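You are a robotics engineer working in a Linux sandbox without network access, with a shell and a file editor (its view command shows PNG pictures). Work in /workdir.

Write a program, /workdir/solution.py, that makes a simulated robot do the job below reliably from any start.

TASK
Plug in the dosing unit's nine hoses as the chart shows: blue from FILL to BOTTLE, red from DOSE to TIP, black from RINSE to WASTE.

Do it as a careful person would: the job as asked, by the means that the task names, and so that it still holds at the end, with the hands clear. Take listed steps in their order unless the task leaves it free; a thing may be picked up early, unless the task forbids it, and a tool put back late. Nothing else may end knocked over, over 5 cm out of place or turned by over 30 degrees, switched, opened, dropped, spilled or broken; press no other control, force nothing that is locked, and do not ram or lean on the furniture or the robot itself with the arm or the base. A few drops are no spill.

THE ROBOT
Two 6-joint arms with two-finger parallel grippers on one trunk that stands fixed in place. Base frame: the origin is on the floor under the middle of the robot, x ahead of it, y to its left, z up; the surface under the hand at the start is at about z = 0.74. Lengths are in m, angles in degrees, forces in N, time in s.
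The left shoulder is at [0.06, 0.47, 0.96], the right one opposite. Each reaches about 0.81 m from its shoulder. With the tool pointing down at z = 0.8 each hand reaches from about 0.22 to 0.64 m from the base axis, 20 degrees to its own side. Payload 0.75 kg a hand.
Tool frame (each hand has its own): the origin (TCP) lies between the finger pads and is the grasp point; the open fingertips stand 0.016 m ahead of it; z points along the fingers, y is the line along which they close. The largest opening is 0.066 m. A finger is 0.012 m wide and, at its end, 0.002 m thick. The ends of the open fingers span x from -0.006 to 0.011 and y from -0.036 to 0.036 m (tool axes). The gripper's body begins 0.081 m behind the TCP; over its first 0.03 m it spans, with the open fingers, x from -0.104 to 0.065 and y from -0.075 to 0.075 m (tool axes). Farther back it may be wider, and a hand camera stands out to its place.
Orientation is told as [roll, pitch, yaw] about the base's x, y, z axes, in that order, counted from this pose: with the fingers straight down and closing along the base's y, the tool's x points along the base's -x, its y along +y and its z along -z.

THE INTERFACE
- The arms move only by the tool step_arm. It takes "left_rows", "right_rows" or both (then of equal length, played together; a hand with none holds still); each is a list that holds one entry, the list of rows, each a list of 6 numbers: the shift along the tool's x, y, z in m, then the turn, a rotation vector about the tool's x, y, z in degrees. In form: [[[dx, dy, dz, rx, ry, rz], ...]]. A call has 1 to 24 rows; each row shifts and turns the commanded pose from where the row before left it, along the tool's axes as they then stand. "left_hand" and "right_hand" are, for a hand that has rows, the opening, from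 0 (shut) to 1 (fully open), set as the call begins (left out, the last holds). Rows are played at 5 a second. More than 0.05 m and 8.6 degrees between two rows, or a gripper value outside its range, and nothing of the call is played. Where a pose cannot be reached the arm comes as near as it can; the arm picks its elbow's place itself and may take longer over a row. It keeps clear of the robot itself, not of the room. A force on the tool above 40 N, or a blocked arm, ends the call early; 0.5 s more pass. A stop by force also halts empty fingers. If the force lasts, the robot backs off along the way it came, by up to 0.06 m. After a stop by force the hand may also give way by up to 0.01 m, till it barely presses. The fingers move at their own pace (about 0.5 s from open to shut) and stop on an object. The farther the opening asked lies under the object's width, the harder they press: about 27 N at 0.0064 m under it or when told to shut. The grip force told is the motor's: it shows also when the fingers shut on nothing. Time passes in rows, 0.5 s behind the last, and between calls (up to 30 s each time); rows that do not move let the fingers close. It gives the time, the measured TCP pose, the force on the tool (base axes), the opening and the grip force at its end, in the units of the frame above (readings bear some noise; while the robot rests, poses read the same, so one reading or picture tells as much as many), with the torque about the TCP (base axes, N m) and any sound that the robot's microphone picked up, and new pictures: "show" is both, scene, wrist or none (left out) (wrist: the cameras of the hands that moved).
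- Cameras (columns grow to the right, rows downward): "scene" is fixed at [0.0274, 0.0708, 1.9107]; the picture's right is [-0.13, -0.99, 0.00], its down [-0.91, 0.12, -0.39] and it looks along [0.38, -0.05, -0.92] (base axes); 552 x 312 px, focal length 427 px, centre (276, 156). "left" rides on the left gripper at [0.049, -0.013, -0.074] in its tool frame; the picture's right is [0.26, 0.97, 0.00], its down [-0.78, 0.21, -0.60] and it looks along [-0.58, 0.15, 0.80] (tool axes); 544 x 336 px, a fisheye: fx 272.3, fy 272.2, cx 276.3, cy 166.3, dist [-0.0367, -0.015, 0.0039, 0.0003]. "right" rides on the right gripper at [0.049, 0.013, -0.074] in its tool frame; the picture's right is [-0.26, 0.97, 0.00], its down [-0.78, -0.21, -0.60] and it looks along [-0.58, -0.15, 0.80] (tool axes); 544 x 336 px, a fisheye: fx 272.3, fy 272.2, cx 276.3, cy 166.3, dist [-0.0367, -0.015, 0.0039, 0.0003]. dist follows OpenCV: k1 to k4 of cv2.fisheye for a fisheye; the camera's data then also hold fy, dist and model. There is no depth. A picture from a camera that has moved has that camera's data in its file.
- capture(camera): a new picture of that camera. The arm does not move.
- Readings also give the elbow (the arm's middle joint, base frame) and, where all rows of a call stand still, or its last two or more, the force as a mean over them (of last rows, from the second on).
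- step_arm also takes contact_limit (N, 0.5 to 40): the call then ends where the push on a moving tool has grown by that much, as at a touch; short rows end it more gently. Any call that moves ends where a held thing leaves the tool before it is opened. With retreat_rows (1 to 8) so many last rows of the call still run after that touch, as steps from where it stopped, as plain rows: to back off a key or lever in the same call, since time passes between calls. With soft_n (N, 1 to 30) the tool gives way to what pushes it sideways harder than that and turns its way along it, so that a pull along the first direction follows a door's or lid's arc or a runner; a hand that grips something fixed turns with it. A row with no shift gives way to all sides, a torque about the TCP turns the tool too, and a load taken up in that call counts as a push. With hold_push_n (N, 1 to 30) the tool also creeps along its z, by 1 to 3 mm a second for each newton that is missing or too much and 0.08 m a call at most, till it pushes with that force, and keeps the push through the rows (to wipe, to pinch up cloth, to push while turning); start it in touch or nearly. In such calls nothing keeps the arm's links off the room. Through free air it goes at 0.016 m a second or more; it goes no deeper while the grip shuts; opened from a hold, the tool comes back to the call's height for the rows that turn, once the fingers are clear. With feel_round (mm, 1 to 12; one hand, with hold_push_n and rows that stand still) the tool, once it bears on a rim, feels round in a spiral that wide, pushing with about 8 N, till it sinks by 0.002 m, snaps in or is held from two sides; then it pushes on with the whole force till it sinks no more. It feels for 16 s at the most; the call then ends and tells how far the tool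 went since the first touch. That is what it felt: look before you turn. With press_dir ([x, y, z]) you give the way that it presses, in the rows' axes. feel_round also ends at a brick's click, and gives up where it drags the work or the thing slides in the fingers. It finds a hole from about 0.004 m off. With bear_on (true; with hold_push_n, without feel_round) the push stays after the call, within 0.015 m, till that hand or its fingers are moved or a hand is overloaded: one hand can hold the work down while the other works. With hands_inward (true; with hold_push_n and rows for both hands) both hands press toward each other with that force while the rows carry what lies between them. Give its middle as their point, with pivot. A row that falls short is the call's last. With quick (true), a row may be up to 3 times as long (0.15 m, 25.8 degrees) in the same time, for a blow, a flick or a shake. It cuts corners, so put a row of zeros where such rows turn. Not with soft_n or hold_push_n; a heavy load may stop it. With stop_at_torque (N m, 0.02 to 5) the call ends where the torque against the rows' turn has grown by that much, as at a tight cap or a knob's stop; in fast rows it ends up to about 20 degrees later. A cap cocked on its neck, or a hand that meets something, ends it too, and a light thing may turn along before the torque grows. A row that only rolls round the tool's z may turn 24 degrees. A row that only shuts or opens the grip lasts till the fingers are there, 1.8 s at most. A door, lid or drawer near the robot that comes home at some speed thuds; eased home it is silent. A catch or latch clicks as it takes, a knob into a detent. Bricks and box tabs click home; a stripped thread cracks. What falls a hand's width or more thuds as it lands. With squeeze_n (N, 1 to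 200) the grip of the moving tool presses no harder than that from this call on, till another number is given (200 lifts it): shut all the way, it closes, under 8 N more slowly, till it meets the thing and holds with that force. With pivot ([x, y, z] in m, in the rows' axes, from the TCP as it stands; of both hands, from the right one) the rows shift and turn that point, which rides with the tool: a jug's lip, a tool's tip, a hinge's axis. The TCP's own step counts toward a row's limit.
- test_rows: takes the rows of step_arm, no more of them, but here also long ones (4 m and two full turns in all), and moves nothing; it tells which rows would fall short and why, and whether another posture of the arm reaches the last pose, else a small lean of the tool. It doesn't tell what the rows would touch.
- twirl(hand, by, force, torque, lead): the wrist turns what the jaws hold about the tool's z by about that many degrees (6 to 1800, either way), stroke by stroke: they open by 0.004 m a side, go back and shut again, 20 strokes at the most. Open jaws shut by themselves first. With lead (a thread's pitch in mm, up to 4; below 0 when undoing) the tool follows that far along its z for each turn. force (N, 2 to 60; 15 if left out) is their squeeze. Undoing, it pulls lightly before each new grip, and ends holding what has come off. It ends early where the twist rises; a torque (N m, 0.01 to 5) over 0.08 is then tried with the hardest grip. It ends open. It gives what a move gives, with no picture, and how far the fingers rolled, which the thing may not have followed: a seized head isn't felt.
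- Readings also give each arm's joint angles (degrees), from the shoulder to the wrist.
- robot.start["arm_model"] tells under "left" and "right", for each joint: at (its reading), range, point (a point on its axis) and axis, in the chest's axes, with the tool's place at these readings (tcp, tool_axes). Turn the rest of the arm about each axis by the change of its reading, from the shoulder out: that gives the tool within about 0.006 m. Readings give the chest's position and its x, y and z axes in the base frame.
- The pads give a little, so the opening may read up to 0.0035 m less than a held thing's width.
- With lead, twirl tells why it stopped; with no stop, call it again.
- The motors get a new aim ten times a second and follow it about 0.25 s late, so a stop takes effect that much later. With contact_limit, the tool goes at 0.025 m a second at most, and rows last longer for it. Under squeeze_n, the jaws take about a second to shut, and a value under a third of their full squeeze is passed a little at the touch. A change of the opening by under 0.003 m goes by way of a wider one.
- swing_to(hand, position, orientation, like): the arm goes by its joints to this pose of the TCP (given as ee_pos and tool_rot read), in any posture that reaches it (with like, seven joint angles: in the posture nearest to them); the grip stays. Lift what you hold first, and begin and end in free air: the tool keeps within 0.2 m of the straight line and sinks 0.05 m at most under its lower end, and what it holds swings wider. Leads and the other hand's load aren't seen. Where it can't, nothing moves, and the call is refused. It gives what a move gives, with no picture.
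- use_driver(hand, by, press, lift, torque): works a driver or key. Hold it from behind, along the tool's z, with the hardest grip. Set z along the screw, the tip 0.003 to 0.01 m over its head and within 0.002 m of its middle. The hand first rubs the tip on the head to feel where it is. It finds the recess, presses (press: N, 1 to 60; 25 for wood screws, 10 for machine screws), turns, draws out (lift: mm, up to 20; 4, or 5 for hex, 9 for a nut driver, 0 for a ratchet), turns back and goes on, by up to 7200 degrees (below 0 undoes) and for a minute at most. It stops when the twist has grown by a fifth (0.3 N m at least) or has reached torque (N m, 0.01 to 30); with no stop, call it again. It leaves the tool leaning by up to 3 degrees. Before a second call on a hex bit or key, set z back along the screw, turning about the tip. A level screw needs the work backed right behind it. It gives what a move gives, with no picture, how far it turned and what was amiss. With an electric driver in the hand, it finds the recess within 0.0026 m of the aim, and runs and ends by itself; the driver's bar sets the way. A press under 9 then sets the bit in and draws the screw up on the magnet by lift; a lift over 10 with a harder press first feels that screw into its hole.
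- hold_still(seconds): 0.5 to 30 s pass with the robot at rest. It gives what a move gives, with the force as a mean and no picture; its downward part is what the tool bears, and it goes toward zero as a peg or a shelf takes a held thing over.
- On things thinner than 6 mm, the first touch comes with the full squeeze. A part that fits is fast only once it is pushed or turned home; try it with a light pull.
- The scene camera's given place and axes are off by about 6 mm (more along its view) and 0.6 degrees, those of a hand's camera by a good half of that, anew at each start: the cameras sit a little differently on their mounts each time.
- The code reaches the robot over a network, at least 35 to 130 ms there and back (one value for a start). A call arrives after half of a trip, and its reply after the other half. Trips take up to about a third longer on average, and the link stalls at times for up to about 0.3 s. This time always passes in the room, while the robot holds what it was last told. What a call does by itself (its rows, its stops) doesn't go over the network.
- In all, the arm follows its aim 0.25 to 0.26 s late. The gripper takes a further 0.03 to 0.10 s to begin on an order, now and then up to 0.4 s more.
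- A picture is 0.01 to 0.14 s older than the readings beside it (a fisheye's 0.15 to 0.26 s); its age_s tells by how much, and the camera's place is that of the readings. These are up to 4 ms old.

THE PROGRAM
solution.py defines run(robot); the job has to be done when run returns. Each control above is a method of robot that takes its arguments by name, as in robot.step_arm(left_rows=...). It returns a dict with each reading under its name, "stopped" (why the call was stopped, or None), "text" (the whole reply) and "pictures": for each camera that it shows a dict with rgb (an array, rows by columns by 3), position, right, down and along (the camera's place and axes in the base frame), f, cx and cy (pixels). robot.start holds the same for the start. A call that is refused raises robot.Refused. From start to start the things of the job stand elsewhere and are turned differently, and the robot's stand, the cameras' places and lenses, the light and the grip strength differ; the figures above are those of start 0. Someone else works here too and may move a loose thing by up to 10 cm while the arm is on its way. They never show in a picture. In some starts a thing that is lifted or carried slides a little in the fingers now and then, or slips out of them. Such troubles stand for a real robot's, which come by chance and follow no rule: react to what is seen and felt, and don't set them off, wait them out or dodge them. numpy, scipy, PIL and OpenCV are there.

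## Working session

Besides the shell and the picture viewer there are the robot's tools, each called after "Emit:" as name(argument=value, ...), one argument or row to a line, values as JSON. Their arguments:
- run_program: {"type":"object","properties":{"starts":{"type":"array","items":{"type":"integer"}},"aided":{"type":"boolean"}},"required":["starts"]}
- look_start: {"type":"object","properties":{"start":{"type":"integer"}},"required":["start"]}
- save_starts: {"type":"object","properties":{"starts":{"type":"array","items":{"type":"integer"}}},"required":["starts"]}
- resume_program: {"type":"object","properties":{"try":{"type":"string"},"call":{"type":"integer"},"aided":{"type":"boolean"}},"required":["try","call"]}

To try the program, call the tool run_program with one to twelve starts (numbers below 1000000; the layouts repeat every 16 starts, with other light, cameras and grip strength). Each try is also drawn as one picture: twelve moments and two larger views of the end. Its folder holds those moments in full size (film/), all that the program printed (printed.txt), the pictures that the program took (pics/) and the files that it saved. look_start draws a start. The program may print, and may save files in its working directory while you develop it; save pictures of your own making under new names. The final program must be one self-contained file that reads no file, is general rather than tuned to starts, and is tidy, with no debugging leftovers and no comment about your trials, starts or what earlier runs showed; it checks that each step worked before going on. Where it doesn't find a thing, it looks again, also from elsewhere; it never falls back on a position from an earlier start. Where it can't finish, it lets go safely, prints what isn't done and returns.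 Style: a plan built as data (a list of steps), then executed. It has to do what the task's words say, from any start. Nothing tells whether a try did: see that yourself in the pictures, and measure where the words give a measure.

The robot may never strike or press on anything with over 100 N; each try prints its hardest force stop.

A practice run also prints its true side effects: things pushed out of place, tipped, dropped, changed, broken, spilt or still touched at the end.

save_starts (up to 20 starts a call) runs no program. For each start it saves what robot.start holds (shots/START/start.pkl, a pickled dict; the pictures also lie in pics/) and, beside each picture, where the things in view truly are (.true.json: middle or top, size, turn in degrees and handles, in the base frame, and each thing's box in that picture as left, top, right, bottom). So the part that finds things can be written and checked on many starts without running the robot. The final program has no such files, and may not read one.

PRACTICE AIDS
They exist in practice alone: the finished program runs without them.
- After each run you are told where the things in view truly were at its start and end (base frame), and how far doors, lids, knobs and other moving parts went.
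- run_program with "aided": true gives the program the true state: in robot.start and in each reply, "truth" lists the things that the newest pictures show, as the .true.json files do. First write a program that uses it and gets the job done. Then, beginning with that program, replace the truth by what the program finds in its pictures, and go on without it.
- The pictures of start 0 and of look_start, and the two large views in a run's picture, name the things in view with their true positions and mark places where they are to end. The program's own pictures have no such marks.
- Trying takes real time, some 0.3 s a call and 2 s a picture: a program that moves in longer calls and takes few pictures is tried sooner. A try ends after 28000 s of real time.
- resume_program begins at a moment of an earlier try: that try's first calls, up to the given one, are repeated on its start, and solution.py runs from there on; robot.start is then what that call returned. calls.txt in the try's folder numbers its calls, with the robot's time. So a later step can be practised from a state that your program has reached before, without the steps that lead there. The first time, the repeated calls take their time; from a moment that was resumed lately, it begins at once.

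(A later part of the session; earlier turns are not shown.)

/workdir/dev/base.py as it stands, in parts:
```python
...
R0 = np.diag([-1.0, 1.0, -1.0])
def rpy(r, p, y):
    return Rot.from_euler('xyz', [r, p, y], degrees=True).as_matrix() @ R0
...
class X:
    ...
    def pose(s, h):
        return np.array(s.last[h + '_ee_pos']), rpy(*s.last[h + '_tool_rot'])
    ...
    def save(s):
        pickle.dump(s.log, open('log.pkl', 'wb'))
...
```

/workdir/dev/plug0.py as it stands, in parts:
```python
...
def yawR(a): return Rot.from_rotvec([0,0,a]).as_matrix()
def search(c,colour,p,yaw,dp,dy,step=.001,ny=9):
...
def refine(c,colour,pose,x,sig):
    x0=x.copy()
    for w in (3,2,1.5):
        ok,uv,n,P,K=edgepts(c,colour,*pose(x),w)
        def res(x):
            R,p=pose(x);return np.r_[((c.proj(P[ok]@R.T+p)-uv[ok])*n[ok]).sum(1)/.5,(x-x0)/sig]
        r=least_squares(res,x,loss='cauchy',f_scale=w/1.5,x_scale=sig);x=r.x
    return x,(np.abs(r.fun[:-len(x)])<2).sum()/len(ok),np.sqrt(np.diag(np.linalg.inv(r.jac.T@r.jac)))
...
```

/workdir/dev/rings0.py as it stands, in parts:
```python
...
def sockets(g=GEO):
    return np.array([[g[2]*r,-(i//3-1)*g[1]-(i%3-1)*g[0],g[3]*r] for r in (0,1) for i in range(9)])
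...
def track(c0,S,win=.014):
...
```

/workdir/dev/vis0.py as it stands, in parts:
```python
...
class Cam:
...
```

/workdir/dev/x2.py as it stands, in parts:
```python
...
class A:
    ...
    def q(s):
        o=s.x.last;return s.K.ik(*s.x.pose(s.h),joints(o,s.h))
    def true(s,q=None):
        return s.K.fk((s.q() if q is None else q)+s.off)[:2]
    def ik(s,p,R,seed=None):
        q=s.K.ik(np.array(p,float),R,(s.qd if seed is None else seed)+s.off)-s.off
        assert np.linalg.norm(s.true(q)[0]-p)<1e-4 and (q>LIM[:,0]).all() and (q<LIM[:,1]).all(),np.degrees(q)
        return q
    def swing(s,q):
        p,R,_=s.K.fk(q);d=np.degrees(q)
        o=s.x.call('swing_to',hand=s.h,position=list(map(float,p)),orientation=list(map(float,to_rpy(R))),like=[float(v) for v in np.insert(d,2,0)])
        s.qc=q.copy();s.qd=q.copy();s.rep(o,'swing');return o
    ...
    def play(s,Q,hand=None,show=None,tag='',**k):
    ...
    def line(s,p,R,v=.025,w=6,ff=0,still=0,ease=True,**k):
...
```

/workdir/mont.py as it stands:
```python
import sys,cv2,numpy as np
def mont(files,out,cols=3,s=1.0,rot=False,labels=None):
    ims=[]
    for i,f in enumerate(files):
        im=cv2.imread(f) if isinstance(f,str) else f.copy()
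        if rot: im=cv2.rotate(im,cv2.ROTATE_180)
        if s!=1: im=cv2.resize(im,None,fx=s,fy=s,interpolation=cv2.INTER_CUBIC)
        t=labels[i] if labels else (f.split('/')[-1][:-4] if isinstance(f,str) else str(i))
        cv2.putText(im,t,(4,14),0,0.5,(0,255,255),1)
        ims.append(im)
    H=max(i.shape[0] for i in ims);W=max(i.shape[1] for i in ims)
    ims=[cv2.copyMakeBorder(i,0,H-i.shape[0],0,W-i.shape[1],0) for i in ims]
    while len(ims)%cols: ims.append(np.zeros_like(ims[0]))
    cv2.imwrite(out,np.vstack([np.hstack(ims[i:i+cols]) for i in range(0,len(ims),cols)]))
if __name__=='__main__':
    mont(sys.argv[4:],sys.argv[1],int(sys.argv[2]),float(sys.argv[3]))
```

View /workdir/v/a.png

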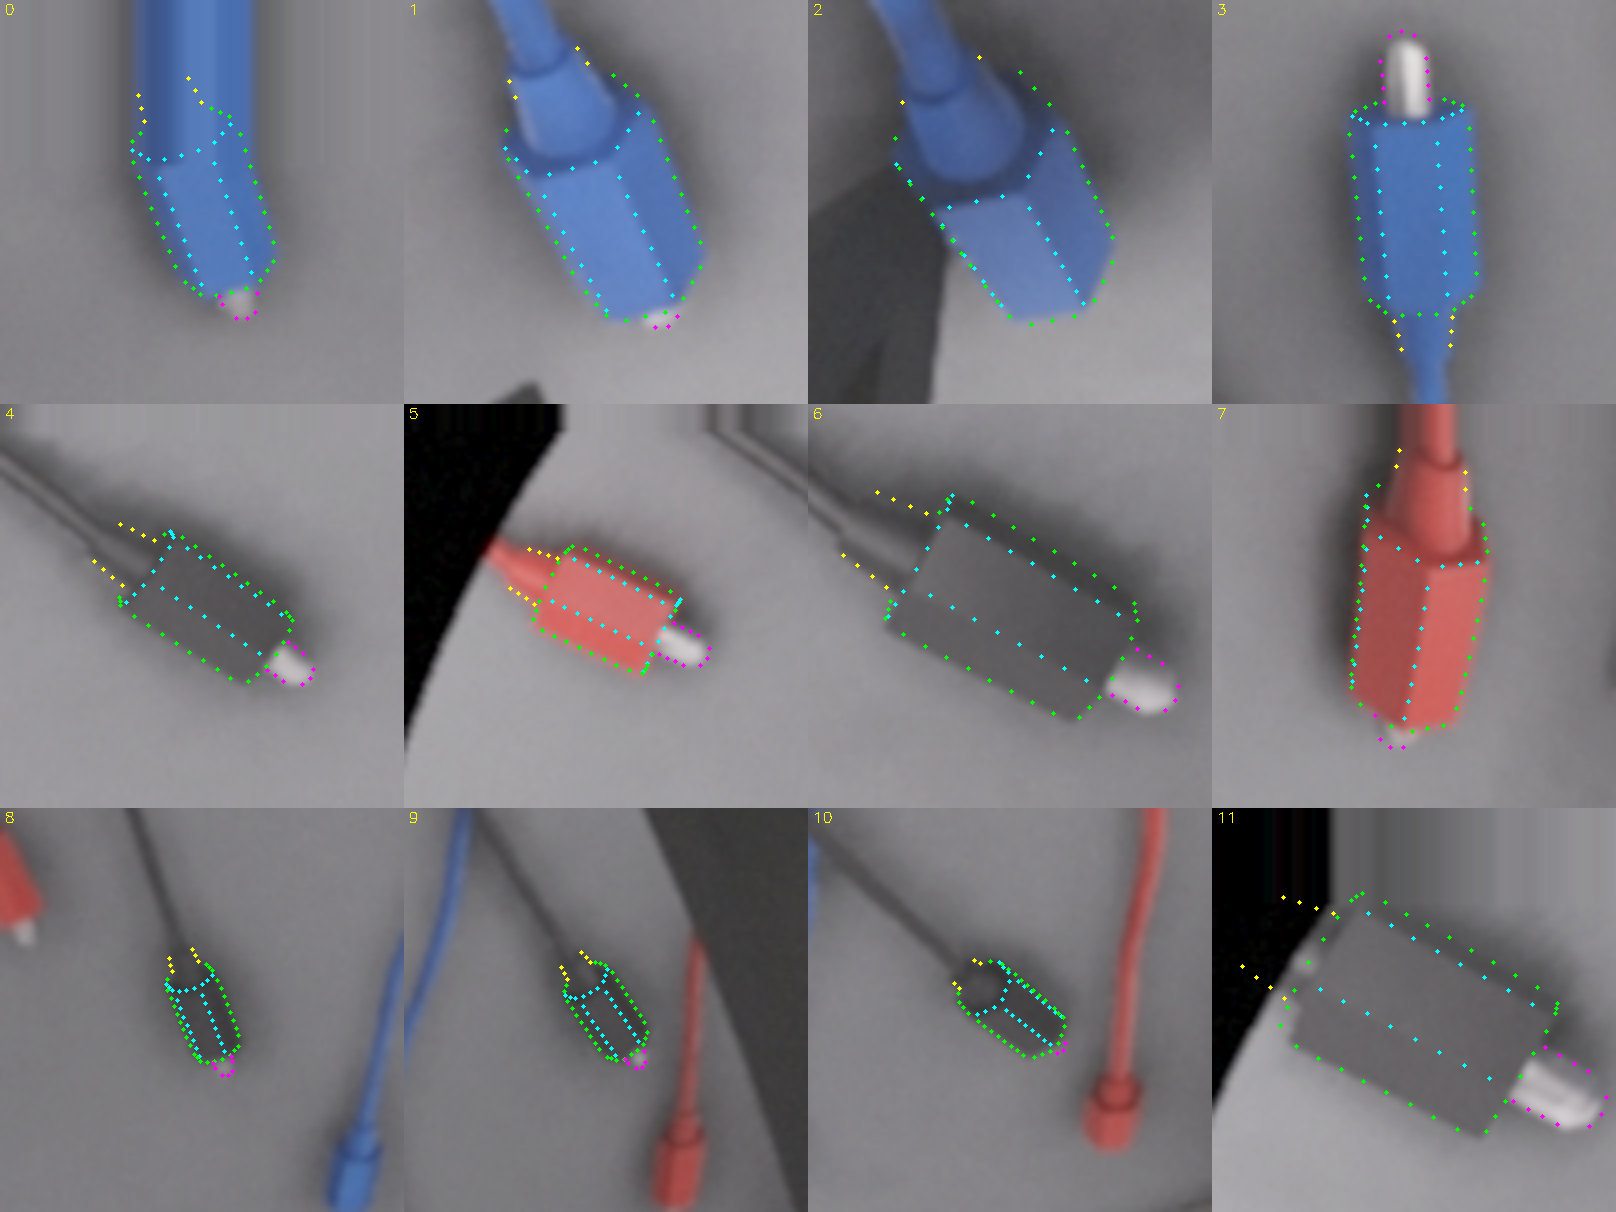

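```bash
cd /workdir && cat > dev/mk.sh <<'EOF'
#!/bin/bash
cd /workdir; cat dev/base.py dev/x2.py dev/vis0.py dev/rings0.py dev/plug0.py dev/x3.py "$1" | grep -v '^from vis0' > solution.py
EOF
chmod +x dev/mk.sh
cat > dev/x3.py <<'EOF'
def toolcam(o,h):
    c=Cam(o['pictures'][h]);R=rpy(*o[h+'_tool_rot']);p=np.array(o[h+'_ee_pos'])
    return Cam(c.pic,R.T@c.R,R.T@(c.p-p))
OFF={'right':[1.7,0.41,-0.33,-3.24,-0.53,1.05],'left':[0.2,0,0.14,-1.27,0.06,-2.88]}
MNT={'right':np.array([-.0014,.0007,.0045]),'left':np.zeros(3)}
def wcam(a,o):
    t=toolcam(o,a.h);p,R=a.true();return Cam(t.pic,R@t.R,p+R@(t.p+MNT[a.h]))
def unit(a,o,U):
    c=wcam(a,o);cu=Cam(c.pic,U[0].T@c.R,U[0].T@(c.p-U[1]));r=track(cu,sockets(),.012)
    if r is None: print('no track');return U
    R=c.R@r[0].R.T;p=c.p-R@r[0].p
    print('unit',p*1000,Rot.from_matrix(R).as_euler('xyz',degrees=True),len(r[1][0]),r[2]);return R,p
def locate(a,o,col,p,yaw,dp=.012,dy=.5):
    c=wcam(a,o);sc,p,y=search(c,col,np.r_[p[:2],.746],yaw,dp,dy,ny=13)
    x,fr,sd=refine(c,col,lambda x:(yawR(x[3]),x[:3]),np.r_[p,y],np.array([.003,.003,.002,.1]))
    print('plug',col,round(sc,2),x[:3]*1000,np.degrees(x[3]).round(1),round(fr,2));return x[:3],x[3]
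def pick(a,col,p,yaw,tilt=-20):
    G=lambda p,yaw,h:(np.r_[p[:2],0]+yawR(yaw)@[-.0045,0,h],rpy(0,tilt,np.degrees(yaw)))
    o=a.line(*G(p,yaw,.82),show='wrist',hand=.5,still=1);p,yaw=locate(a,o,col,p,yaw)
    ff=0
    for h in (.79,.772):
        o=a.line(*G(p,yaw,h),ff=ff,show='wrist',still=1);p,yaw=locate(a,o,col,p,yaw,.004,.1);ff=a.qc-a.q()
    o=a.line(*G(p,yaw,.7585),ff=ff,show='wrist',still=1);p,yaw=locate(a,o,col,p,yaw,.004,.1)
    o=a.play([a.qc]*3,hand=0,show='wrist');P,R=a.true()
    g=R.T@(p-P);Rg=R.T@yawR(yaw);print('in hand',g*1000,Rot.from_matrix(Rg@R0).as_euler('xyz',degrees=True))
    ax=Rg[:,0]*[1,0,1];ax/=np.linalg.norm(ax);g[1]=0
    return g,np.c_[ax,[0,1,0],np.cross(ax,[0,1,0])],ff
def inhand(a,o,col,g,Rg):
    t=toolcam(o,a.h);c=Cam(t.pic,t.R,t.p+MNT[a.h]);pose=lambda x:(Rg@Rot.from_rotvec(x[3:]).as_matrix(),x[:3])
    x,fr,sd=refine(c,col,pose,np.r_[g,0,0,0],np.array([.002,.002,.002,.2,.05,.03]))
    print('held',x[:3]*1000,np.degrees(x[3:]),round(fr,2),sd*([1000]*3+[57]*3));return pose(x)[::-1]
def truthplug(o,p):
    T=[t['centre'] for t in o.get('truth',[]) if t['name'].endswith('plug')]
    if T: print('   truth',min(T,key=lambda t:np.linalg.norm(t-p)))
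EOF
cat > dev/e1.py <<'EOF'
def run(robot):
    x=X(robot);x.cm={}
    try:
        a=A(x,'right',OFF['right']);U=(np.eye(3),np.array([.424,-.0735,.774]))
        a.swing(a.ik([.37,-.19,.88],rpy(0,-20,0)))
        o=a.line([.375,-.19,.81],rpy(0,-20,0),show='wrist',still=2);U=unit(a,o,U)
        a.line([.375,-.25,.95],rpy(0,-20,0));a.line([.55,-.40,.93],rpy(0,-20,-14))
        g,Rg,ff=pick(a,'blue',np.array([.589,-.409,.746]),np.radians(-14.5))
        p,R=a.true(a.qd)
        o=a.line(p+[-.02,0,.06],R,show='wrist');inhand(a,o,'blue',g,Rg)
        o=a.line([.5,-.37,1.02],R,show='both');inhand(a,o,'blue',g,Rg)
        S=U[1]+U[0]@sockets()[8];Rp=yawR(np.arctan2(U[0][1,0],U[0][0,0]));R=Rp@Rg.T
        at=lambda d,dy=0,dz=0:S+Rp@[d-.0215,dy,dz]-R@g
        a.line([.27,-.40,1.02],R,show='scene',v=.015)
        a.line([.27,-.40,.99],R,show='scene',v=.01)
        a.line([.30,-.33,.88],R,show='scene',v=.015)
        o=a.line(at(-.05,0,.03),R,show='both',v=.015,still=2);unit(a,o,U);inhand(a,o,'blue',g,Rg)
        a.line(at(-.04),R,show='both',v=.015)
        ff=0
        for d in (-.022,-.012,-.006,-.003):
            o=a.line(at(d),R,ff=ff,v=.005,ease=False,show='wrist',tag='d %g'%d);ff=a.qc-a.q();unit(a,o,U);inhand(a,o,'blue',g,Rg);truthplug(o,S)
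        for d in list(np.arange(0,.0241,.003))+[.015,.005,0,-.003,-.006]:
            o=a.line(at(d),R,ff=ff,v=.005,ease=False,show='wrist',tag='d %g'%d);P,Rt=a.true();print('   nose',Rp.T@(P+Rt@(g+Rg[:,0]*.0215)-S)*1000);inhand(a,o,'blue',g,Rg);truthplug(o,S)
        a.line(at(.008),R,ff=ff/2)
        a.play([a.qc]*3,hand=.4,show='wrist');a.line(at(-.01,0,.04),R,show='both');a.line(at(-.05,0,.12),R,show='both')
    finally:
        x.save(); pickle.dump(x.cm,open('cm.pkl','wb'))
EOF
dev/mk.sh dev/e1.py; python3 -c "import solution"
```

```text
(no output)
```

Emit:
run_program(
  starts=[0],
  aided=true,
)

```text
start 0: the program ran to its end; ended at 61 s after 38 calls; force stops 0; side effects: none; picture: runs/007_start0/film.png
truly, at the start (base frame, m): blue hose middle [0.473, 0.152, 0.743]; blue hose plug middle [0.358, 0.118, 0.746], turned -178.0 degrees; blue hose plug middle [0.589, 0.186, 0.746], turned -144.0 degrees; blue hose middle [0.474, -0.379, 0.743]; blue hose plug middle [0.358, -0.349, 0.746], turned 132.0 degrees; blue hose plug middle [0.589, -0.415, 0.746], turned 164.0 degrees; blue hose middle [0.488, 0.309, 0.744]; blue hose plug middle [0.37, 0.285, 0.746], turned -137.0 degrees; blue hose plug middle [0.607, 0.322, 0.746], turned 175.0 degrees; red hose middle [0.355, -0.51, 0.743]; red hose plug middle [0.236, -0.531, 0.746], turned -177.0 degrees; red hose plug middle [0.473, -0.49, 0.746], turned -159.0 degrees; red hose middle [0.493, 0.313, 0.743]; red hose plug middle [0.396, 0.384, 0.746], turned 147.0 degrees; red hose plug middle [0.588, 0.239, 0.746], turned 163.0 degrees; red hose middle [0.457, -0.31, 0.743]
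truly, at the end (base frame, m): blue hose middle [0.473, 0.152, 0.743]; blue hose plug middle [0.358, 0.118, 0.746], turned -178.0 degrees; blue hose plug middle [0.589, 0.186, 0.746], turned -144.0 degrees; blue hose middle [0.279, -0.258, 0.751]; blue hose plug middle [0.396, -0.245, 0.746], turned 115.0 degrees; blue hose middle [0.488, 0.309, 0.744]; blue hose plug middle [0.37, 0.285, 0.746], turned -137.0 degrees; blue hose plug middle [0.607, 0.322, 0.746], turned 175.0 degrees; red hose middle [0.355, -0.51, 0.743]; red hose plug middle [0.236, -0.531, 0.746], turned -177.0 degrees; red hose plug middle [0.473, -0.49, 0.746], turned -159.0 degrees; red hose middle [0.493, 0.313, 0.743]; red hose plug middle [0.396, 0.384, 0.746], turned 147.0 degrees; red hose plug middle [0.588, 0.239, 0.746], turned 163.0 degrees; red hose middle [0.457, -0.31, 0.743]; red hose plug middle [0.337, -0.303, 0.746], turned 170.0 degrees
ruth [0.408, -0.225, 0.769]
29 right d 0.024 t 50.8 p [ 406.5 -223.   777.9] err [-18.1   1.   -9.1] [-1.7  1.9 -0.1] lag [-2.19 -0.53 -2.39 -0.36 -0.89 -1.44] F [-25.0, -9.7, 5.5] gap 0.0115  []
   nose [ 5.46  0.68 -9.94]
held [ 0.84  0.28 11.76] [-10.84  -8.72  -0.13] 0.33 [0.69 0.22 1.05 1.4  0.82 0.55]
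   truth [0.409, -0.225, 0.768]
30 right d 0.015 t 51.8 p [ 406.8 -223.1  777.4] err [-8.8  1.  -9.6] [-1.5  1.6 -0.5] lag [-1.35 -1.42 -0.89 -0.73 -0.99 -0.66] F [-6.9, 1.0, 3.2] gap 0.0115  []
   nose [  5.78   0.46 -10.31]
held [ 1.7  -0.16 13.41] [-5.86 -0.09 -4.81] 0.37 [0.49 0.32 1.3  1.22 1.95 0.55]
   truth [0.409, -0.225, 0.768]
31 right d 0.005 t 52.9 p [ 406.3 -223.7  777.3] err [ 0.7  0.4 -9.7] [-1.1  0.8 -0.1] lag [-0.37 -2.01 -0.01 -0.35 -0.12  0.3 ] F [5.4, 5.9, -5.7] gap 0.0115  []
   nose [  5.49   0.1  -10.07]
held [1.48 0.87 9.91] [ -2.01 -12.88  -2.97] 0.38 [0.32 0.11 0.5  1.66 0.89 0.29]
   truth [0.409, -0.225, 0.768]
32 right d 0 t 53.8 p [ 405.4 -224.1  778.8] err [ 4.7  0.  -8.2] [-0.9  0.5  0.1] lag [ 0.07 -2.01  0.28 -0.22  0.14  0.76] F [10.6, 8.9, -9.5] gap 0.0115  []
   nose [ 4.62 -0.18 -8.38]
held [ 1.31  0.14 13.3 ] [-8.64 -1.75  0.86] 0.23 [0.48 0.23 0.98 1.35 2.27 0.64]
   truth [0.408, -0.225, 0.769]
33 right d -0.003 t 54.7 p [ 400.9 -224.6  779.9] err [ 3.2 -0.4 -7.1] [-0.6  0.5 -0.2] lag [ 0.01 -1.64 -0.11 -0.29  0.24  0.39] F [5.9, 3.7, -5.3] gap 0.0115  []
   nose [ 0.11 -0.68 -7.27]
held [ 2.27  0.26 11.48] [-9.38 -3.17 -2.72] 0.41 [0.35 0.16 0.68 1.35 0.71 0.33]
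   truth [0.404, -0.226, 0.77]
34 right d -0.006 t 55.6 p [ 399.4 -225.   780.2] err [ 4.7 -0.8 -6.8] [-0.6  0.5 -0.4] lag [ 0.2  -1.72  0.12 -0.46  0.11  0.56] F [5.8, 5.2, -5.1] gap 0.0115  []
   nose [-1.38 -1.16 -6.97]
held [ 2.13  0.72 11.07] [-8.07 -3.35 -2.65] 0.4 [0.44 0.15 0.71 1.36 0.68 0.3 ]
   truth [0.402, -0.226, 0.77]
35 right  t 56.5 p [ 402.8 -224.8  782. ] err [-5.8 -0.7 -5. ] [-0.7  0.7  0.6] lag [-0.62 -0.41 -1.15 -0.04  0.22  0.11] F [-7.6, -4.7, 0.8] gap 0.0115  []
36 right  t 58.0 p [ 404.9 -226.4  782.4] err [-3.8 -2.3 -4.6] [-0.6  0.7  0.1] lag [-0.25 -0.42 -0.99 -0.2   0.15  0.16] F [-3.4, -2.9, 1.9] gap 0.0264  []
37 right  t 59.2 p [ 388.9 -227.1  816.3] err [ -1.7  -2.9 -10.7] [-0.8  1.1 -0.1] lag [ 0.2  -1.5  -0.02 -0.1   0.23  0.07] F [6.1, 5.4, -5.7] gap 0.0264  []
38 right  t 61.1 p [ 349.9 -226.   896.9] err [ -0.8  -1.5 -10.1] [-0.9  1.  -0.3] lag [ 0.1  -1.45 -0.12 -0.01  0.21 -0.23] F [4.6, 4.3, -3.1] gap 0.0264  []
```

```bash
cd /workdir && cut -c1-230 runs/007_start0/printed.txt | head -95; ls runs/007_start0/pics/*.png | wc -l
```

```text
1 right swing t 1.9 p [ 369.9 -190.5  878.7] err [-0.1 -0.5 -1.3] [-0.4  0.5 -0.1] lag [ 0.06 -0.35  0.36 -0.35 -0.6   0.35] F [0.5, 0.4, 3.4] gap 0.066  []
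2 right  t 3.9 p [ 374.2 -190.6  807.4] err [-0.8 -0.6 -2.6] [-0.2  0.4 -0.1] lag [ 0.03 -0.37  0.08 -0.33 -0.09  0.2 ] F [1.7, 2.3, 2.1] gap 0.066  []
unit [424.62 -74.   774.14] [ 0.11 -0.17  0.35] 251 0.12487832651216124
3 right  t 6.6 p [ 370.5 -251.9  936.7] err [ -4.5  -1.9 -13.3] [-1.5  1.7  0. ] lag [-0.28 -1.42 -0.69  0.06 -0.19 -0.27] F [0.2, 0.0, -4.8] gap 0.066  []
4 right  t 10.0 p [ 544.1 -399.8  922.1] err [-5.9  0.2 -7.9] [-0.2  1.3  0.3] lag [-0.12 -0.19 -1.03 -0.13 -0.08  0.26] F [-8.9, -1.8, -1.6] gap 0.066  []
5 right  t 12.3 p [ 577.3 -408.4  812.8] err [-7.3 -0.5 -7.2] [-0.3  1.4  0.1] lag [-0.11 -0.23 -0.89  0.04 -0.37  0.04] F [-8.0, -1.3, 2.5] gap 0.0329  []
plug blue 0.87 [ 589.57 -409.7   746.17] -15.1 0.93
6 right  t 13.6 p [ 581.9 -408.   786. ] err [-3.3  0.5 -4. ] [-0.1  0.6  0.1] lag [-0.13 -0.21 -0.4   0.04 -0.02 -0.08] F [-0.2, 0.1, 3.2] gap 0.0329  []
plug blue 0.89 [ 589.81 -409.65  745.48] -15.3 0.88
7 right  t 14.9 p [ 581.5 -409.6  768.6] err [-3.9 -1.1 -3.4] [-0.1  0.8  0.1] lag [-0.04 -0.32 -0.8  -0.3  -0.28  0.43] F [-7.1, -0.8, 2.3] gap 0.0329  []
plug blue 0.87 [ 590.52 -410.71  744.54] -15.0 0.84
8 right  t 16.0 p [ 585.2 -408.8  758.2] err [-1.   0.8 -0.3] [-0.   0.2  0.2] lag [-0.11 -0.3  -0.84 -0.51 -0.45  0.71] F [-8.1, -0.7, 3.3] gap 0.0329  []
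plug blue 0.85 [ 589.4  -409.52  745.39] -15.0 0.82
9 right  t 17.5 p [ 586.  -409.1  758.5] err [-0.2  0.5  0. ] [ 0.2  0.1 -0.1] lag [-0.04 -0.32 -0.76 -0.61 -0.35  0.59] F [-7.4, -0.6, 2.7] gap 0.013  []
in hand [ 1.27  0.4  13.52] [ 0.09 19.88 -0.1 ]
10 right  t 19.0 p [ 562.1 -411.4  801.9] err [ -4.   -1.8 -16.6] [-0.3  1.9 -0.3] lag [ 0.12 -2.    0.23 -0.03 -0.15 -0.16] F [9.8, 1.9, -4.8] gap 0.013  []
held [ 0.08  0.53 13.9 ] [-0.42  0.66  0.1 ] 0.73 [0.29 0.09 0.48 0.75 0.57 0.24]
11 right  t 22.2 p [ 497.5 -372.4 1000.8] err [ -2.5  -2.4 -19.2] [-0.8  2.4 -0.2] lag [ 0.19 -1.54 -1.22  0.04  0.21 -0.08] F [0.3, -0.5, -5.8] gap 0.013  []
held [ 0.13  0.92 14.01] [0.22 0.66 0.53] 0.71 [0.32 0.1  0.53 0.92 0.65 0.26]
12 right  t 27.8 p [ 270.7 -399.3 1017.4] err [ 0.7  0.7 -2.6] [-0.1  0.4 -0.2] lag [-0.1  -0.54 -0.12  0.03  0.22 -0.38] F [5.0, 1.1, 1.6] gap 0.013  []
13 right  t 29.4 p [ 268.1 -399.4  988.9] err [-1.9  0.6 -1.1] [0.  0.2 0.3] lag [-0.23  0.2  -0.28 -0.2  -0.08  0.17] F [0.5, 1.1, 3.3] gap 0.013  []
14 right  t 32.9 p [ 298.  -332.6  877.5] err [-2.  -2.6 -2.5] [-0.3  0.7 -0.4] lag [ 0.27 -0.2  -0.22 -0.43 -0.29  0.26] F [-0.7, -1.6, 1.8] gap 0.013  []
15 right  t 36.7 p [ 346.1 -230.5  812.4] err [-4.6 -6.1 -4.6] [-0.7  0.8 -0.4] lag [ 0.14 -0.1  -0.92 -0.23 -0.1  -0.09] F [-3.9, -4.4, 2.1] gap 0.013  []
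unit [424.41 -73.4  774.34] [ 0.07 -0.17  0.51] 99 0.1256677955279368
held [-0.43  0.45 14.37] [-0.45 -0.39  0.03] 0.74 [0.33 0.11 0.56 0.98 0.6  0.31]
16 right  t 38.2 p [ 354.4 -229.1  782.4] err [-6.2 -4.7 -4.6] [-0.8  1.   0.2] lag [-0.09 -0.15 -0.84 -0.76 -0.13  0.79] F [-3.8, -4.9, 3.6] gap 0.013  []
17 right d -0.022 t 39.7 p [ 372.4 -227.6  781.8] err [-6.2 -3.4 -5.2] [-0.6  0.9  0.1] lag [-0.19 -0.26 -0.81 -0.4   0.06  0.24] F [-5.9, -5.2, 1.5] gap 0.013  []
unit [425.88 -73.42 774.4 ] [ 0.09 -0.09  0.36] 128 0.1729884079481552
held [-0.11  0.43 14.45] [-0.6  -0.39 -0.06] 0.66 [0.32 0.12 0.57 1.1  0.58 0.3 ]
   truth [0.377, -0.229, 0.769]
18 right d -0.012 t 40.8 p [ 388.5 -224.5  788. ] err [-0.2 -0.2  1. ] [-0.1 -0.3  0.3] lag [-0.3  -0.03 -1.04  0.3   0.13 -0.19] F [-4.8, -5.6, 1.2] gap 0.013  []
unit [425.83 -73.07 774.68] [ 0.15 -0.13  0.43] 156 0.13095469364684376
held [ 0.08  0.6  14.05] [-0.1  -0.47  0.15] 0.76 [0.34 0.11 0.56 0.96 0.53 0.26]
   truth [0.394, -0.225, 0.776]
19 right d -0.006 t 41.9 p [ 394.6 -223.5  786. ] err [-0.1  0.7 -1. ] [ 0.2  0.3 -0.1] lag [-0.23 -0.22 -0.9  -0.37  0.25  0.28] F [-4.5, -5.5, 1.9] gap 0.013  []
unit [425.06 -72.69 774.2 ] [ 0.21 -0.01  0.4 ] 149 0.17385525576708655
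held [ 0.07  0.6  13.88] [-0.23 -0.9   0.06] 0.77 [0.32 0.11 0.58 0.84 0.59 0.27]
   truth [0.4, -0.225, 0.774]
20 right d -0.003 t 42.9 p [ 396.6 -224.3  787. ] err [-1.1 -0.1 -0. ] [ 0.1 -0.   0.1] lag [-0.26 -0.07 -1.21 -0.29  0.54  0.23] F [-4.8, -4.4, 1.7] gap 0.013  []
unit [424.74 -73.5  774.4 ] [ 0.01 -0.14  0.59] 156 0.22998295699709875
held [-0.22  0.49 14.29] [-0.18 -0.8   0.01] 0.77 [0.33 0.11 0.56 0.92 0.53 0.28]
   truth [0.402, -0.225, 0.774]
21 right d 0 t 43.8 p [ 399.6 -223.8  787.1] err [-1.1  0.4  0.1] [-0.2  0.1 -0.1] lag [-0.45 -0.06 -1.14 -0.44  0.17  0.2 ] F [-7.8, -5.2, 3.3] gap 0.013  []
   nose [-1.1   0.32  0.03]
held [-0.27  0.79 14.23] [ 0.86 -2.84 -0.43] 0.77 [0.33 0.12 0.55 0.87 0.59 0.3 ]
   truth [0.405, -0.225, 0.775]
22 right d 0.003 t 44.6 p [ 400.8 -223.6  786.4] err [-2.8  0.5 -0.6] [-0.5  0.1 -0.3] lag [-0.78 -0.11 -1.26  0.12 -0.09 -0.75] F [-10.8, -5.5, 4.9] gap 0.013  []
   nose [ 0.15  0.29 -0.65]
held [-0.01  0.73 13.96] [ 0.72 -2.56 -0.52] 0.77 [0.31 0.1  0.53 0.8  0.7  0.3 ]
   truth [0.406, -0.225, 0.774]
23 right d 0.006 t 45.5 p [ 401.3 -223.3  785.7] err [-5.3  0.8 -1.3] [-0.8  0.4 -0.4] lag [-1.1  -0.13 -1.32  0.01 -0.51 -0.98] F [-12.3, -6.9, 5.2] gap 0.013  []
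   nose [ 0.56  0.49 -1.48]
held [-0.35  0.77 13.61] [ 1.5  -4.2  -0.39] 0.69 [0.36 0.12 0.6  1.11 0.7  0.36]
   truth [0.406, -0.225, 0.774]
24 right d 0.009 t 46.4 p [ 402.4 -223.5  783.9] err [-7.3  0.6 -3.1] [-0.9  0.6 -0.1] lag [-1.2  -0.24 -1.59  0.01 -0.31 -0.88] F [-13.5, -7.1, 5.9] gap 0.013  []
   nose [ 1.6   0.36 -3.4 ]
held [ 0.3   0.81 12.9 ] [ 3.38 -7.05 -0.59] 0.67 [0.32 0.1  0.51 0.86 0.63 0.29]
   truth [0.407, -0.225, 0.772]
25 right d 0.012 t 47.3 p [ 403.4 -223.4  781.8] err [-9.2  0.7 -5.2] [-1.2  0.9 -0.1] lag [-1.43 -0.49 -1.62  0.01 -0.51 -1.05] F [-16.1, -8.4, 4.0] gap 0.0127  []
   nose [ 2.58  0.44 -5.55]
held [ 0.45  0.79 12.41] [ 11.81 -10.93   0.66] 0.7 [0.35 0.11 0.54 1.05 0.85 0.34]
   truth [0.408, -0.225, 0.771]
26 right d 0.015 t 48.1 p [ 404.1 -223.4  780.5] err [-11.5   0.7  -6.5] [-1.2  1.1 -0. ] lag [-1.57 -0.49 -1.95 -0.04 -0.33 -1.12] F [-16.8, -7.8, 2.3] gap 0.0127  []
   nose [ 3.22  0.44 -6.97]
held [ 1.33  0.96 11.43] [14.07 -3.83 -1.57] 0.61 [0.32 0.12 0.56 0.68 1.53 0.53]
   truth [0.408, -0.225, 0.77]
27 right d 0.018 t 49.0 p [ 405.6 -223.7  779.4] err [-13.1   0.4  -7.6] [-1.4  1.4 -0. ] lag [-1.66 -0.57 -2.01 -0.23 -0.52 -0.98] F [-17.9, -7.9, 0.7] gap 0.0115  []
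   nose [ 4.6   0.13 -8.21]
held [1.89 0.84 9.16] [ 19.44 -10.05  -0.61] 0.78 [0.31 0.12 0.48 0.86 0.51 0.38]
   truth [0.408, -0.225, 0.769]
28 right d 0.021 t 49.9 p [ 405.8 -223.4  778.4] err [-15.8   0.6  -8.6] [-1.6  1.6 -0.2] lag [-1.99 -0.57 -2.24 -0.07 -0.71 -1.57] F [-21.5, -9.8, 5.8] gap 0.0115  []
   nose [ 4.8   0.27 -9.3 ]
held [ 0.99  0.02 13.62] [-6.78 -2.51 -4.49] 0.41 [0.49 0.25 0.98 1.16 1.1  0.46]
   truth [0.408, -0.225, 0.769]
29 right d 0.024 t 50.8 p [ 406.5 -223.   777.9] err [-18.1   1.   -9.1] [-1.7  1.9 -0.1] lag [-2.19 -0.53 -2.39 -0.36 -0.89 -1.44] F [-25.0, -9.7, 5.5] gap 0.0115  []
   nose [ 5.46  0.68 -9.94]
held [ 0.84  0.28 11.76] [-10.84  -8.72  -0.13] 0.33 [0.69 0.22 1.05 1.4  0.82 0.55]
   truth [0.409, -0.225, 0.768]
30 right d 0.015 t 51.8 p [ 406.8 -223.1  777.4] err [-8.8  1.  -9.6] [-1.5  1.6 -0.5] lag [-1.35 -1.42 -0.89 -0.73 -0.99 -0.66] F [-6.9, 1.0, 3.2] gap 0.0115  []
   nose [  5.78   0.46 -10.31]
held [ 1.7  -0.16 13.41] [-5.86 -0.09 -4.81] 0.37 [0.49 0.32 1.3  1.22 1.95 0.55]
   truth [0.409, -0.225, 0.768]
31 right d 0.005 t 52.9 p [ 406.3 -223.7  777.3] err [ 0.7  0.4 -9.7] [-1.1  0.8 -0.1] lag [-0.37 -2.01 -0.01 -0.35 -0.12  0.3 ] F [5.4, 5.9, -5.7] gap 0.0115  []
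   nose [  5.49   0.1  -10.07]
held [1.48 0.87 9.91] [ -2.01 -12.88  -2.97] 0.38 [0.32 0.11 0.5  1.66 0.89 0.29]
   truth [0.409, -0.225, 0.768]
32 right d 0 t 53.8 p [ 405.4 -224.1  778.8] err [ 4.7  0.  -8.2] [-0.9  0.5  0.1] lag [ 0.07 -2.01  0.28 -0.22  0.14  0.76] F [10.6, 8.9, -9.5] gap 0.0115  []
   nose [ 4.62 -0.18 -8.38]
held [ 1.31  0.14 13.3 ] [-8.64 -1.75  0.86] 0.23 [0.48 0.23 0.98 1.35 2.27 0.64]
   truth [0.408, -0.225, 0.769]
33 right d -0.003 t 54.7 p [ 400.9 -224.6  779.9] err [ 3.2 -0.4 -7.1] [-0.6  0.5 -0.2] lag [ 0.01 -1.64 -0.11 -0.29  0.24  0.39] F [5.9, 3.7, -5.3] gap 0.0115  []
   nose [ 0.11 -0.68 -7.27]
held [ 2.27  0.26 11.48] [-9.38 -3.17 -2.72] 0.41 [0.35 0.16 0.68 1.35 0.71 0.33]
   truth [0.404, -0.226, 0.77]
34 right d -0.006 t 55.6 p [ 399.4 -225.   780.2] err [ 4.7 -0.8 -6.8] [-0.6  0.5 -0.4] lag [ 0.2  -1.72  0.12 -0.46  0.11  0.56] F [5.8, 5.2, -5.1] gap 0.0115  []
42
```

```bash
cd /workdir && cat > sh.py <<'EOF'
import sys,pickle,cv2,numpy as np
from mont import mont
run,cam,cols,s=sys.argv[1:5];L=pickle.load(open(f'runs/{run}/log.pkl','rb'))
idx=[int(i) for i in sys.argv[5:]]
ims=[];lab=[]
for i in idx:
    for c in cam.split(','):
        c,_,crop=c.partition(':')
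        P=L[i][2].get('pictures') or {}
        if c in P:
            im=P[c]['rgb'][...,::-1].copy()
            if crop: im=np.uint8(255*(im[40:230,180:370]/255.)**.75)
            ims.append(im);lab.append(f'{i} {c}')
mont(ims,'v/a.png',int(cols),float(s),labels=lab)
EOF
python3 sh.py 007_start0 right:c 5 1.7 8 9 10 11 15 16 17 18 19 20 21 22 23 24 25 26 29 33 34 36
```

```text
(no output)
```

View /workdir/v/a.png

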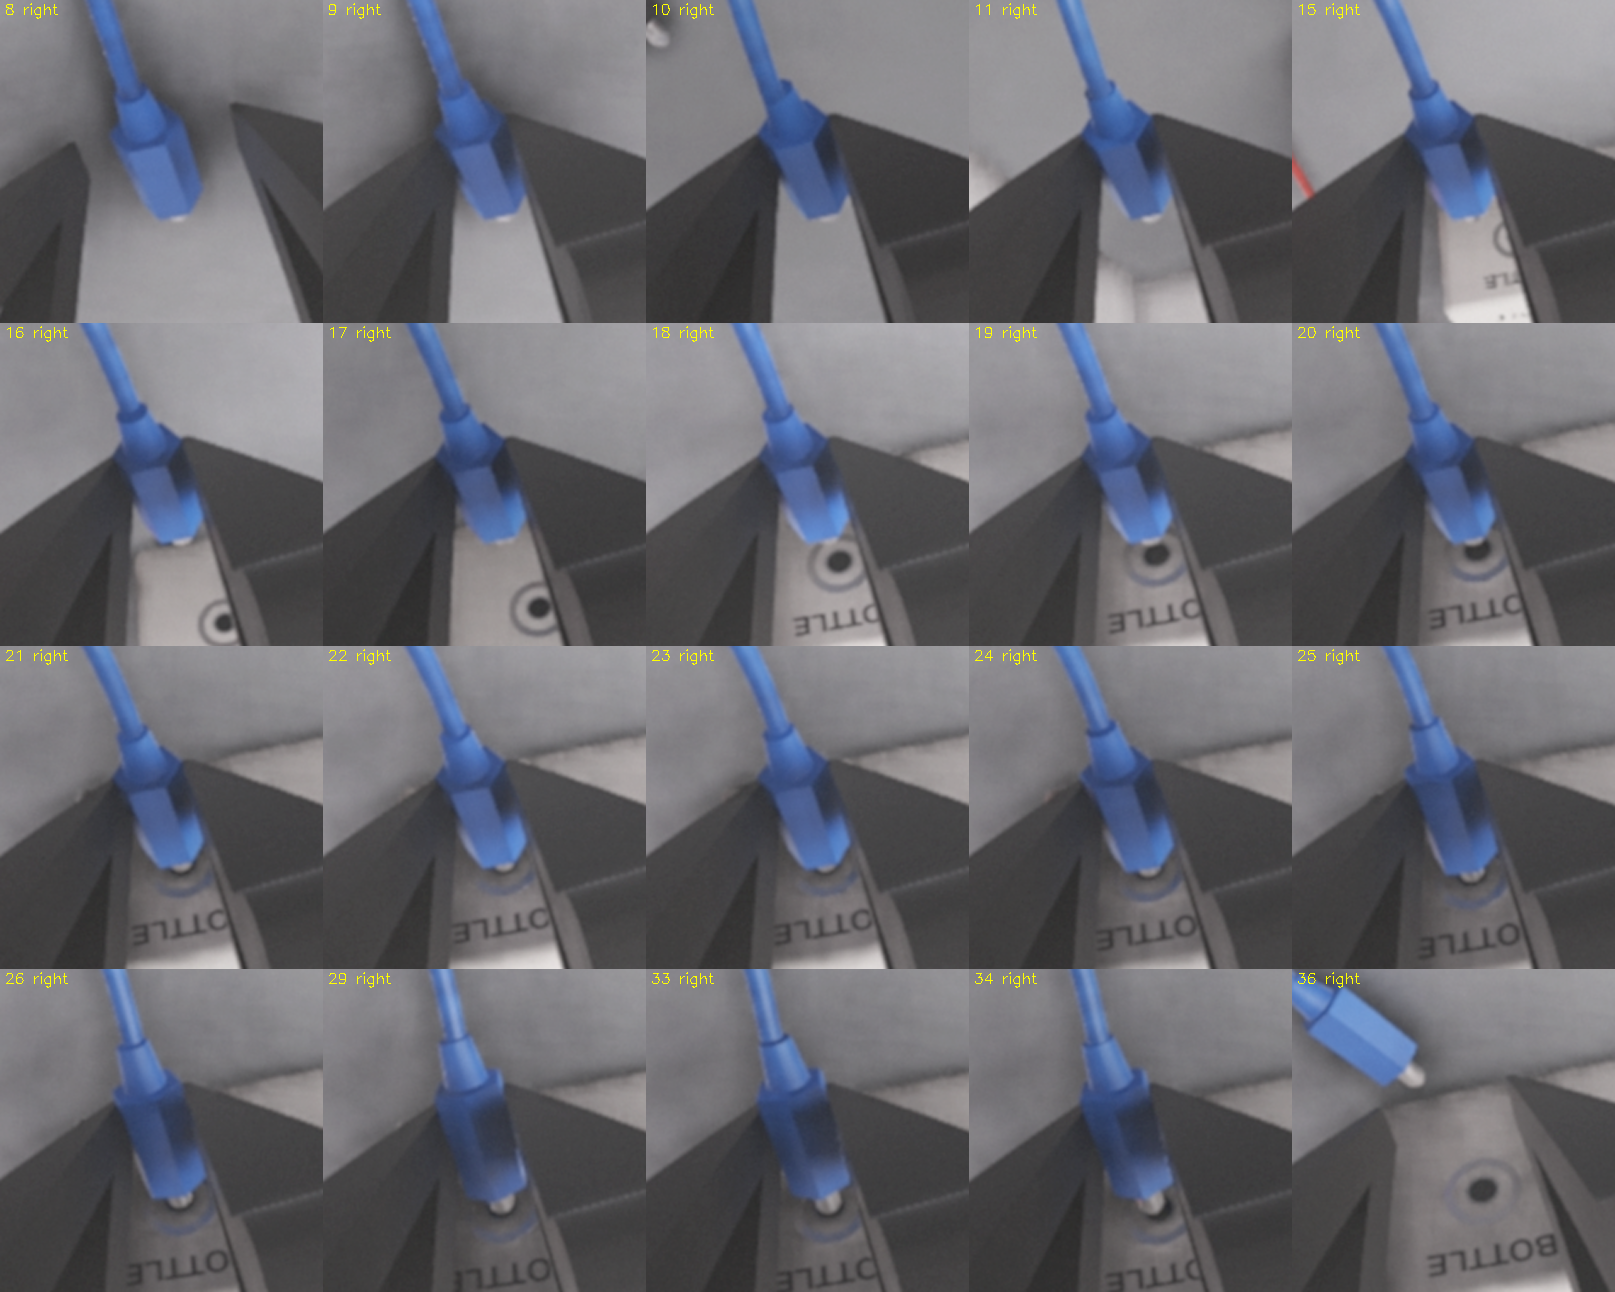

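```bash
cd /workdir && cat >> dev/x3.py <<'EOF'
def resumed(robot,run,call,h):
    L=pickle.load(open(f'/workdir/runs/{run}/log.pkl','rb'));cm=pickle.load(open(f'/workdir/runs/{run}/cm.pkl','rb'))
    robot.start.setdefault('arm_model',L[0][2]['arm_model']);robot.start['arm_model']=L[0][2]['arm_model']
    x=X(robot);x.cm={};a=A(x,h,OFF[h]);_,a.qc,a.qd=cm[call];return x,a
EOF
cat > dev/e2.py <<'EOF'
def run(robot):
    x,a=resumed(robot,'007_start0',19,'right')
    try:
        g=np.array([0,.0006,.0139]);Rg=rpy(0,-20,0).T;U=(yawR(np.radians(.45)),np.array([.4248,-.0733,.7743]));S=U[1]+U[0]@sockets()[8]
        o=a.play([a.qc]*3,show='wrist',hold_push_n=15,feel_round=3,press_dir=[float(v) for v in Rg[:,0]]);print(o['text'])
        P,Rt=a.true();print('   nose',(P+Rt@(g+Rg[:,0]*.0215)-S)*1000);inhand(a,o,'blue',g,Rg);truthplug(o,S)
        o=a.play([a.qc]*3,show='wrist')
        P,Rt=a.true();print('   nose',(P+Rt@(g+Rg[:,0]*.0215)-S)*1000);truthplug(o,S)
        o=a.play([a.qc]*3,hand=.4,show='wrist');truthplug(o,S)
    finally:
        x.save(); pickle.dump(x.cm,open('cm.pkl','wb'))
EOF
dev/mk.sh dev/e2.py; python3 - <<'EOF'
import pickle,cv2,numpy as np
from mont import mont
L=pickle.load(open('runs/007_start0/log.pkl','rb'))
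ims=[cv2.resize(np.uint8(255*np.clip(L[i][2]['pictures']['right']['rgb'][140:200,255:320,::-1]/170.,0,1)**.8),None,fx=6,fy=6,interpolation=cv2.INTER_CUBIC) for i in (18,19,20,21,22,23,25,29,33,34,35,36)]
mont(ims,'v/a.png',4,labels=[str(i) for i in (18,19,20,21,22,23,25,29,33,34,35,36)]) if all('right' in L[i][2]['pictures'] for i in (35,)) else 0
EOF
python3 - <<'EOF'
import pickle,cv2,numpy as np,sys
sys.path.insert(0,'/workdir')
from mont import mont
L=pickle.load(open('/workdir/runs/007_start0/log.pkl','rb'));I=(18,19,20,21,22,23,25,29,32,33,34,36)
ims=[cv2.resize(np.uint8(255*np.clip(L[i][2]['pictures']['right']['rgb'][140:200,255:320,::-1]/170.,0,1)**.8),None,fx=6,fy=6,interpolation=cv2.INTER_CUBIC) for i in I]
mont(ims,'/workdir/v/a.png',4,labels=[str(i) for i in I])
EOF
```

```text
Traceback (most recent call last):
  File "<stdin>", line 4, in <module>
KeyError: 'right'
```

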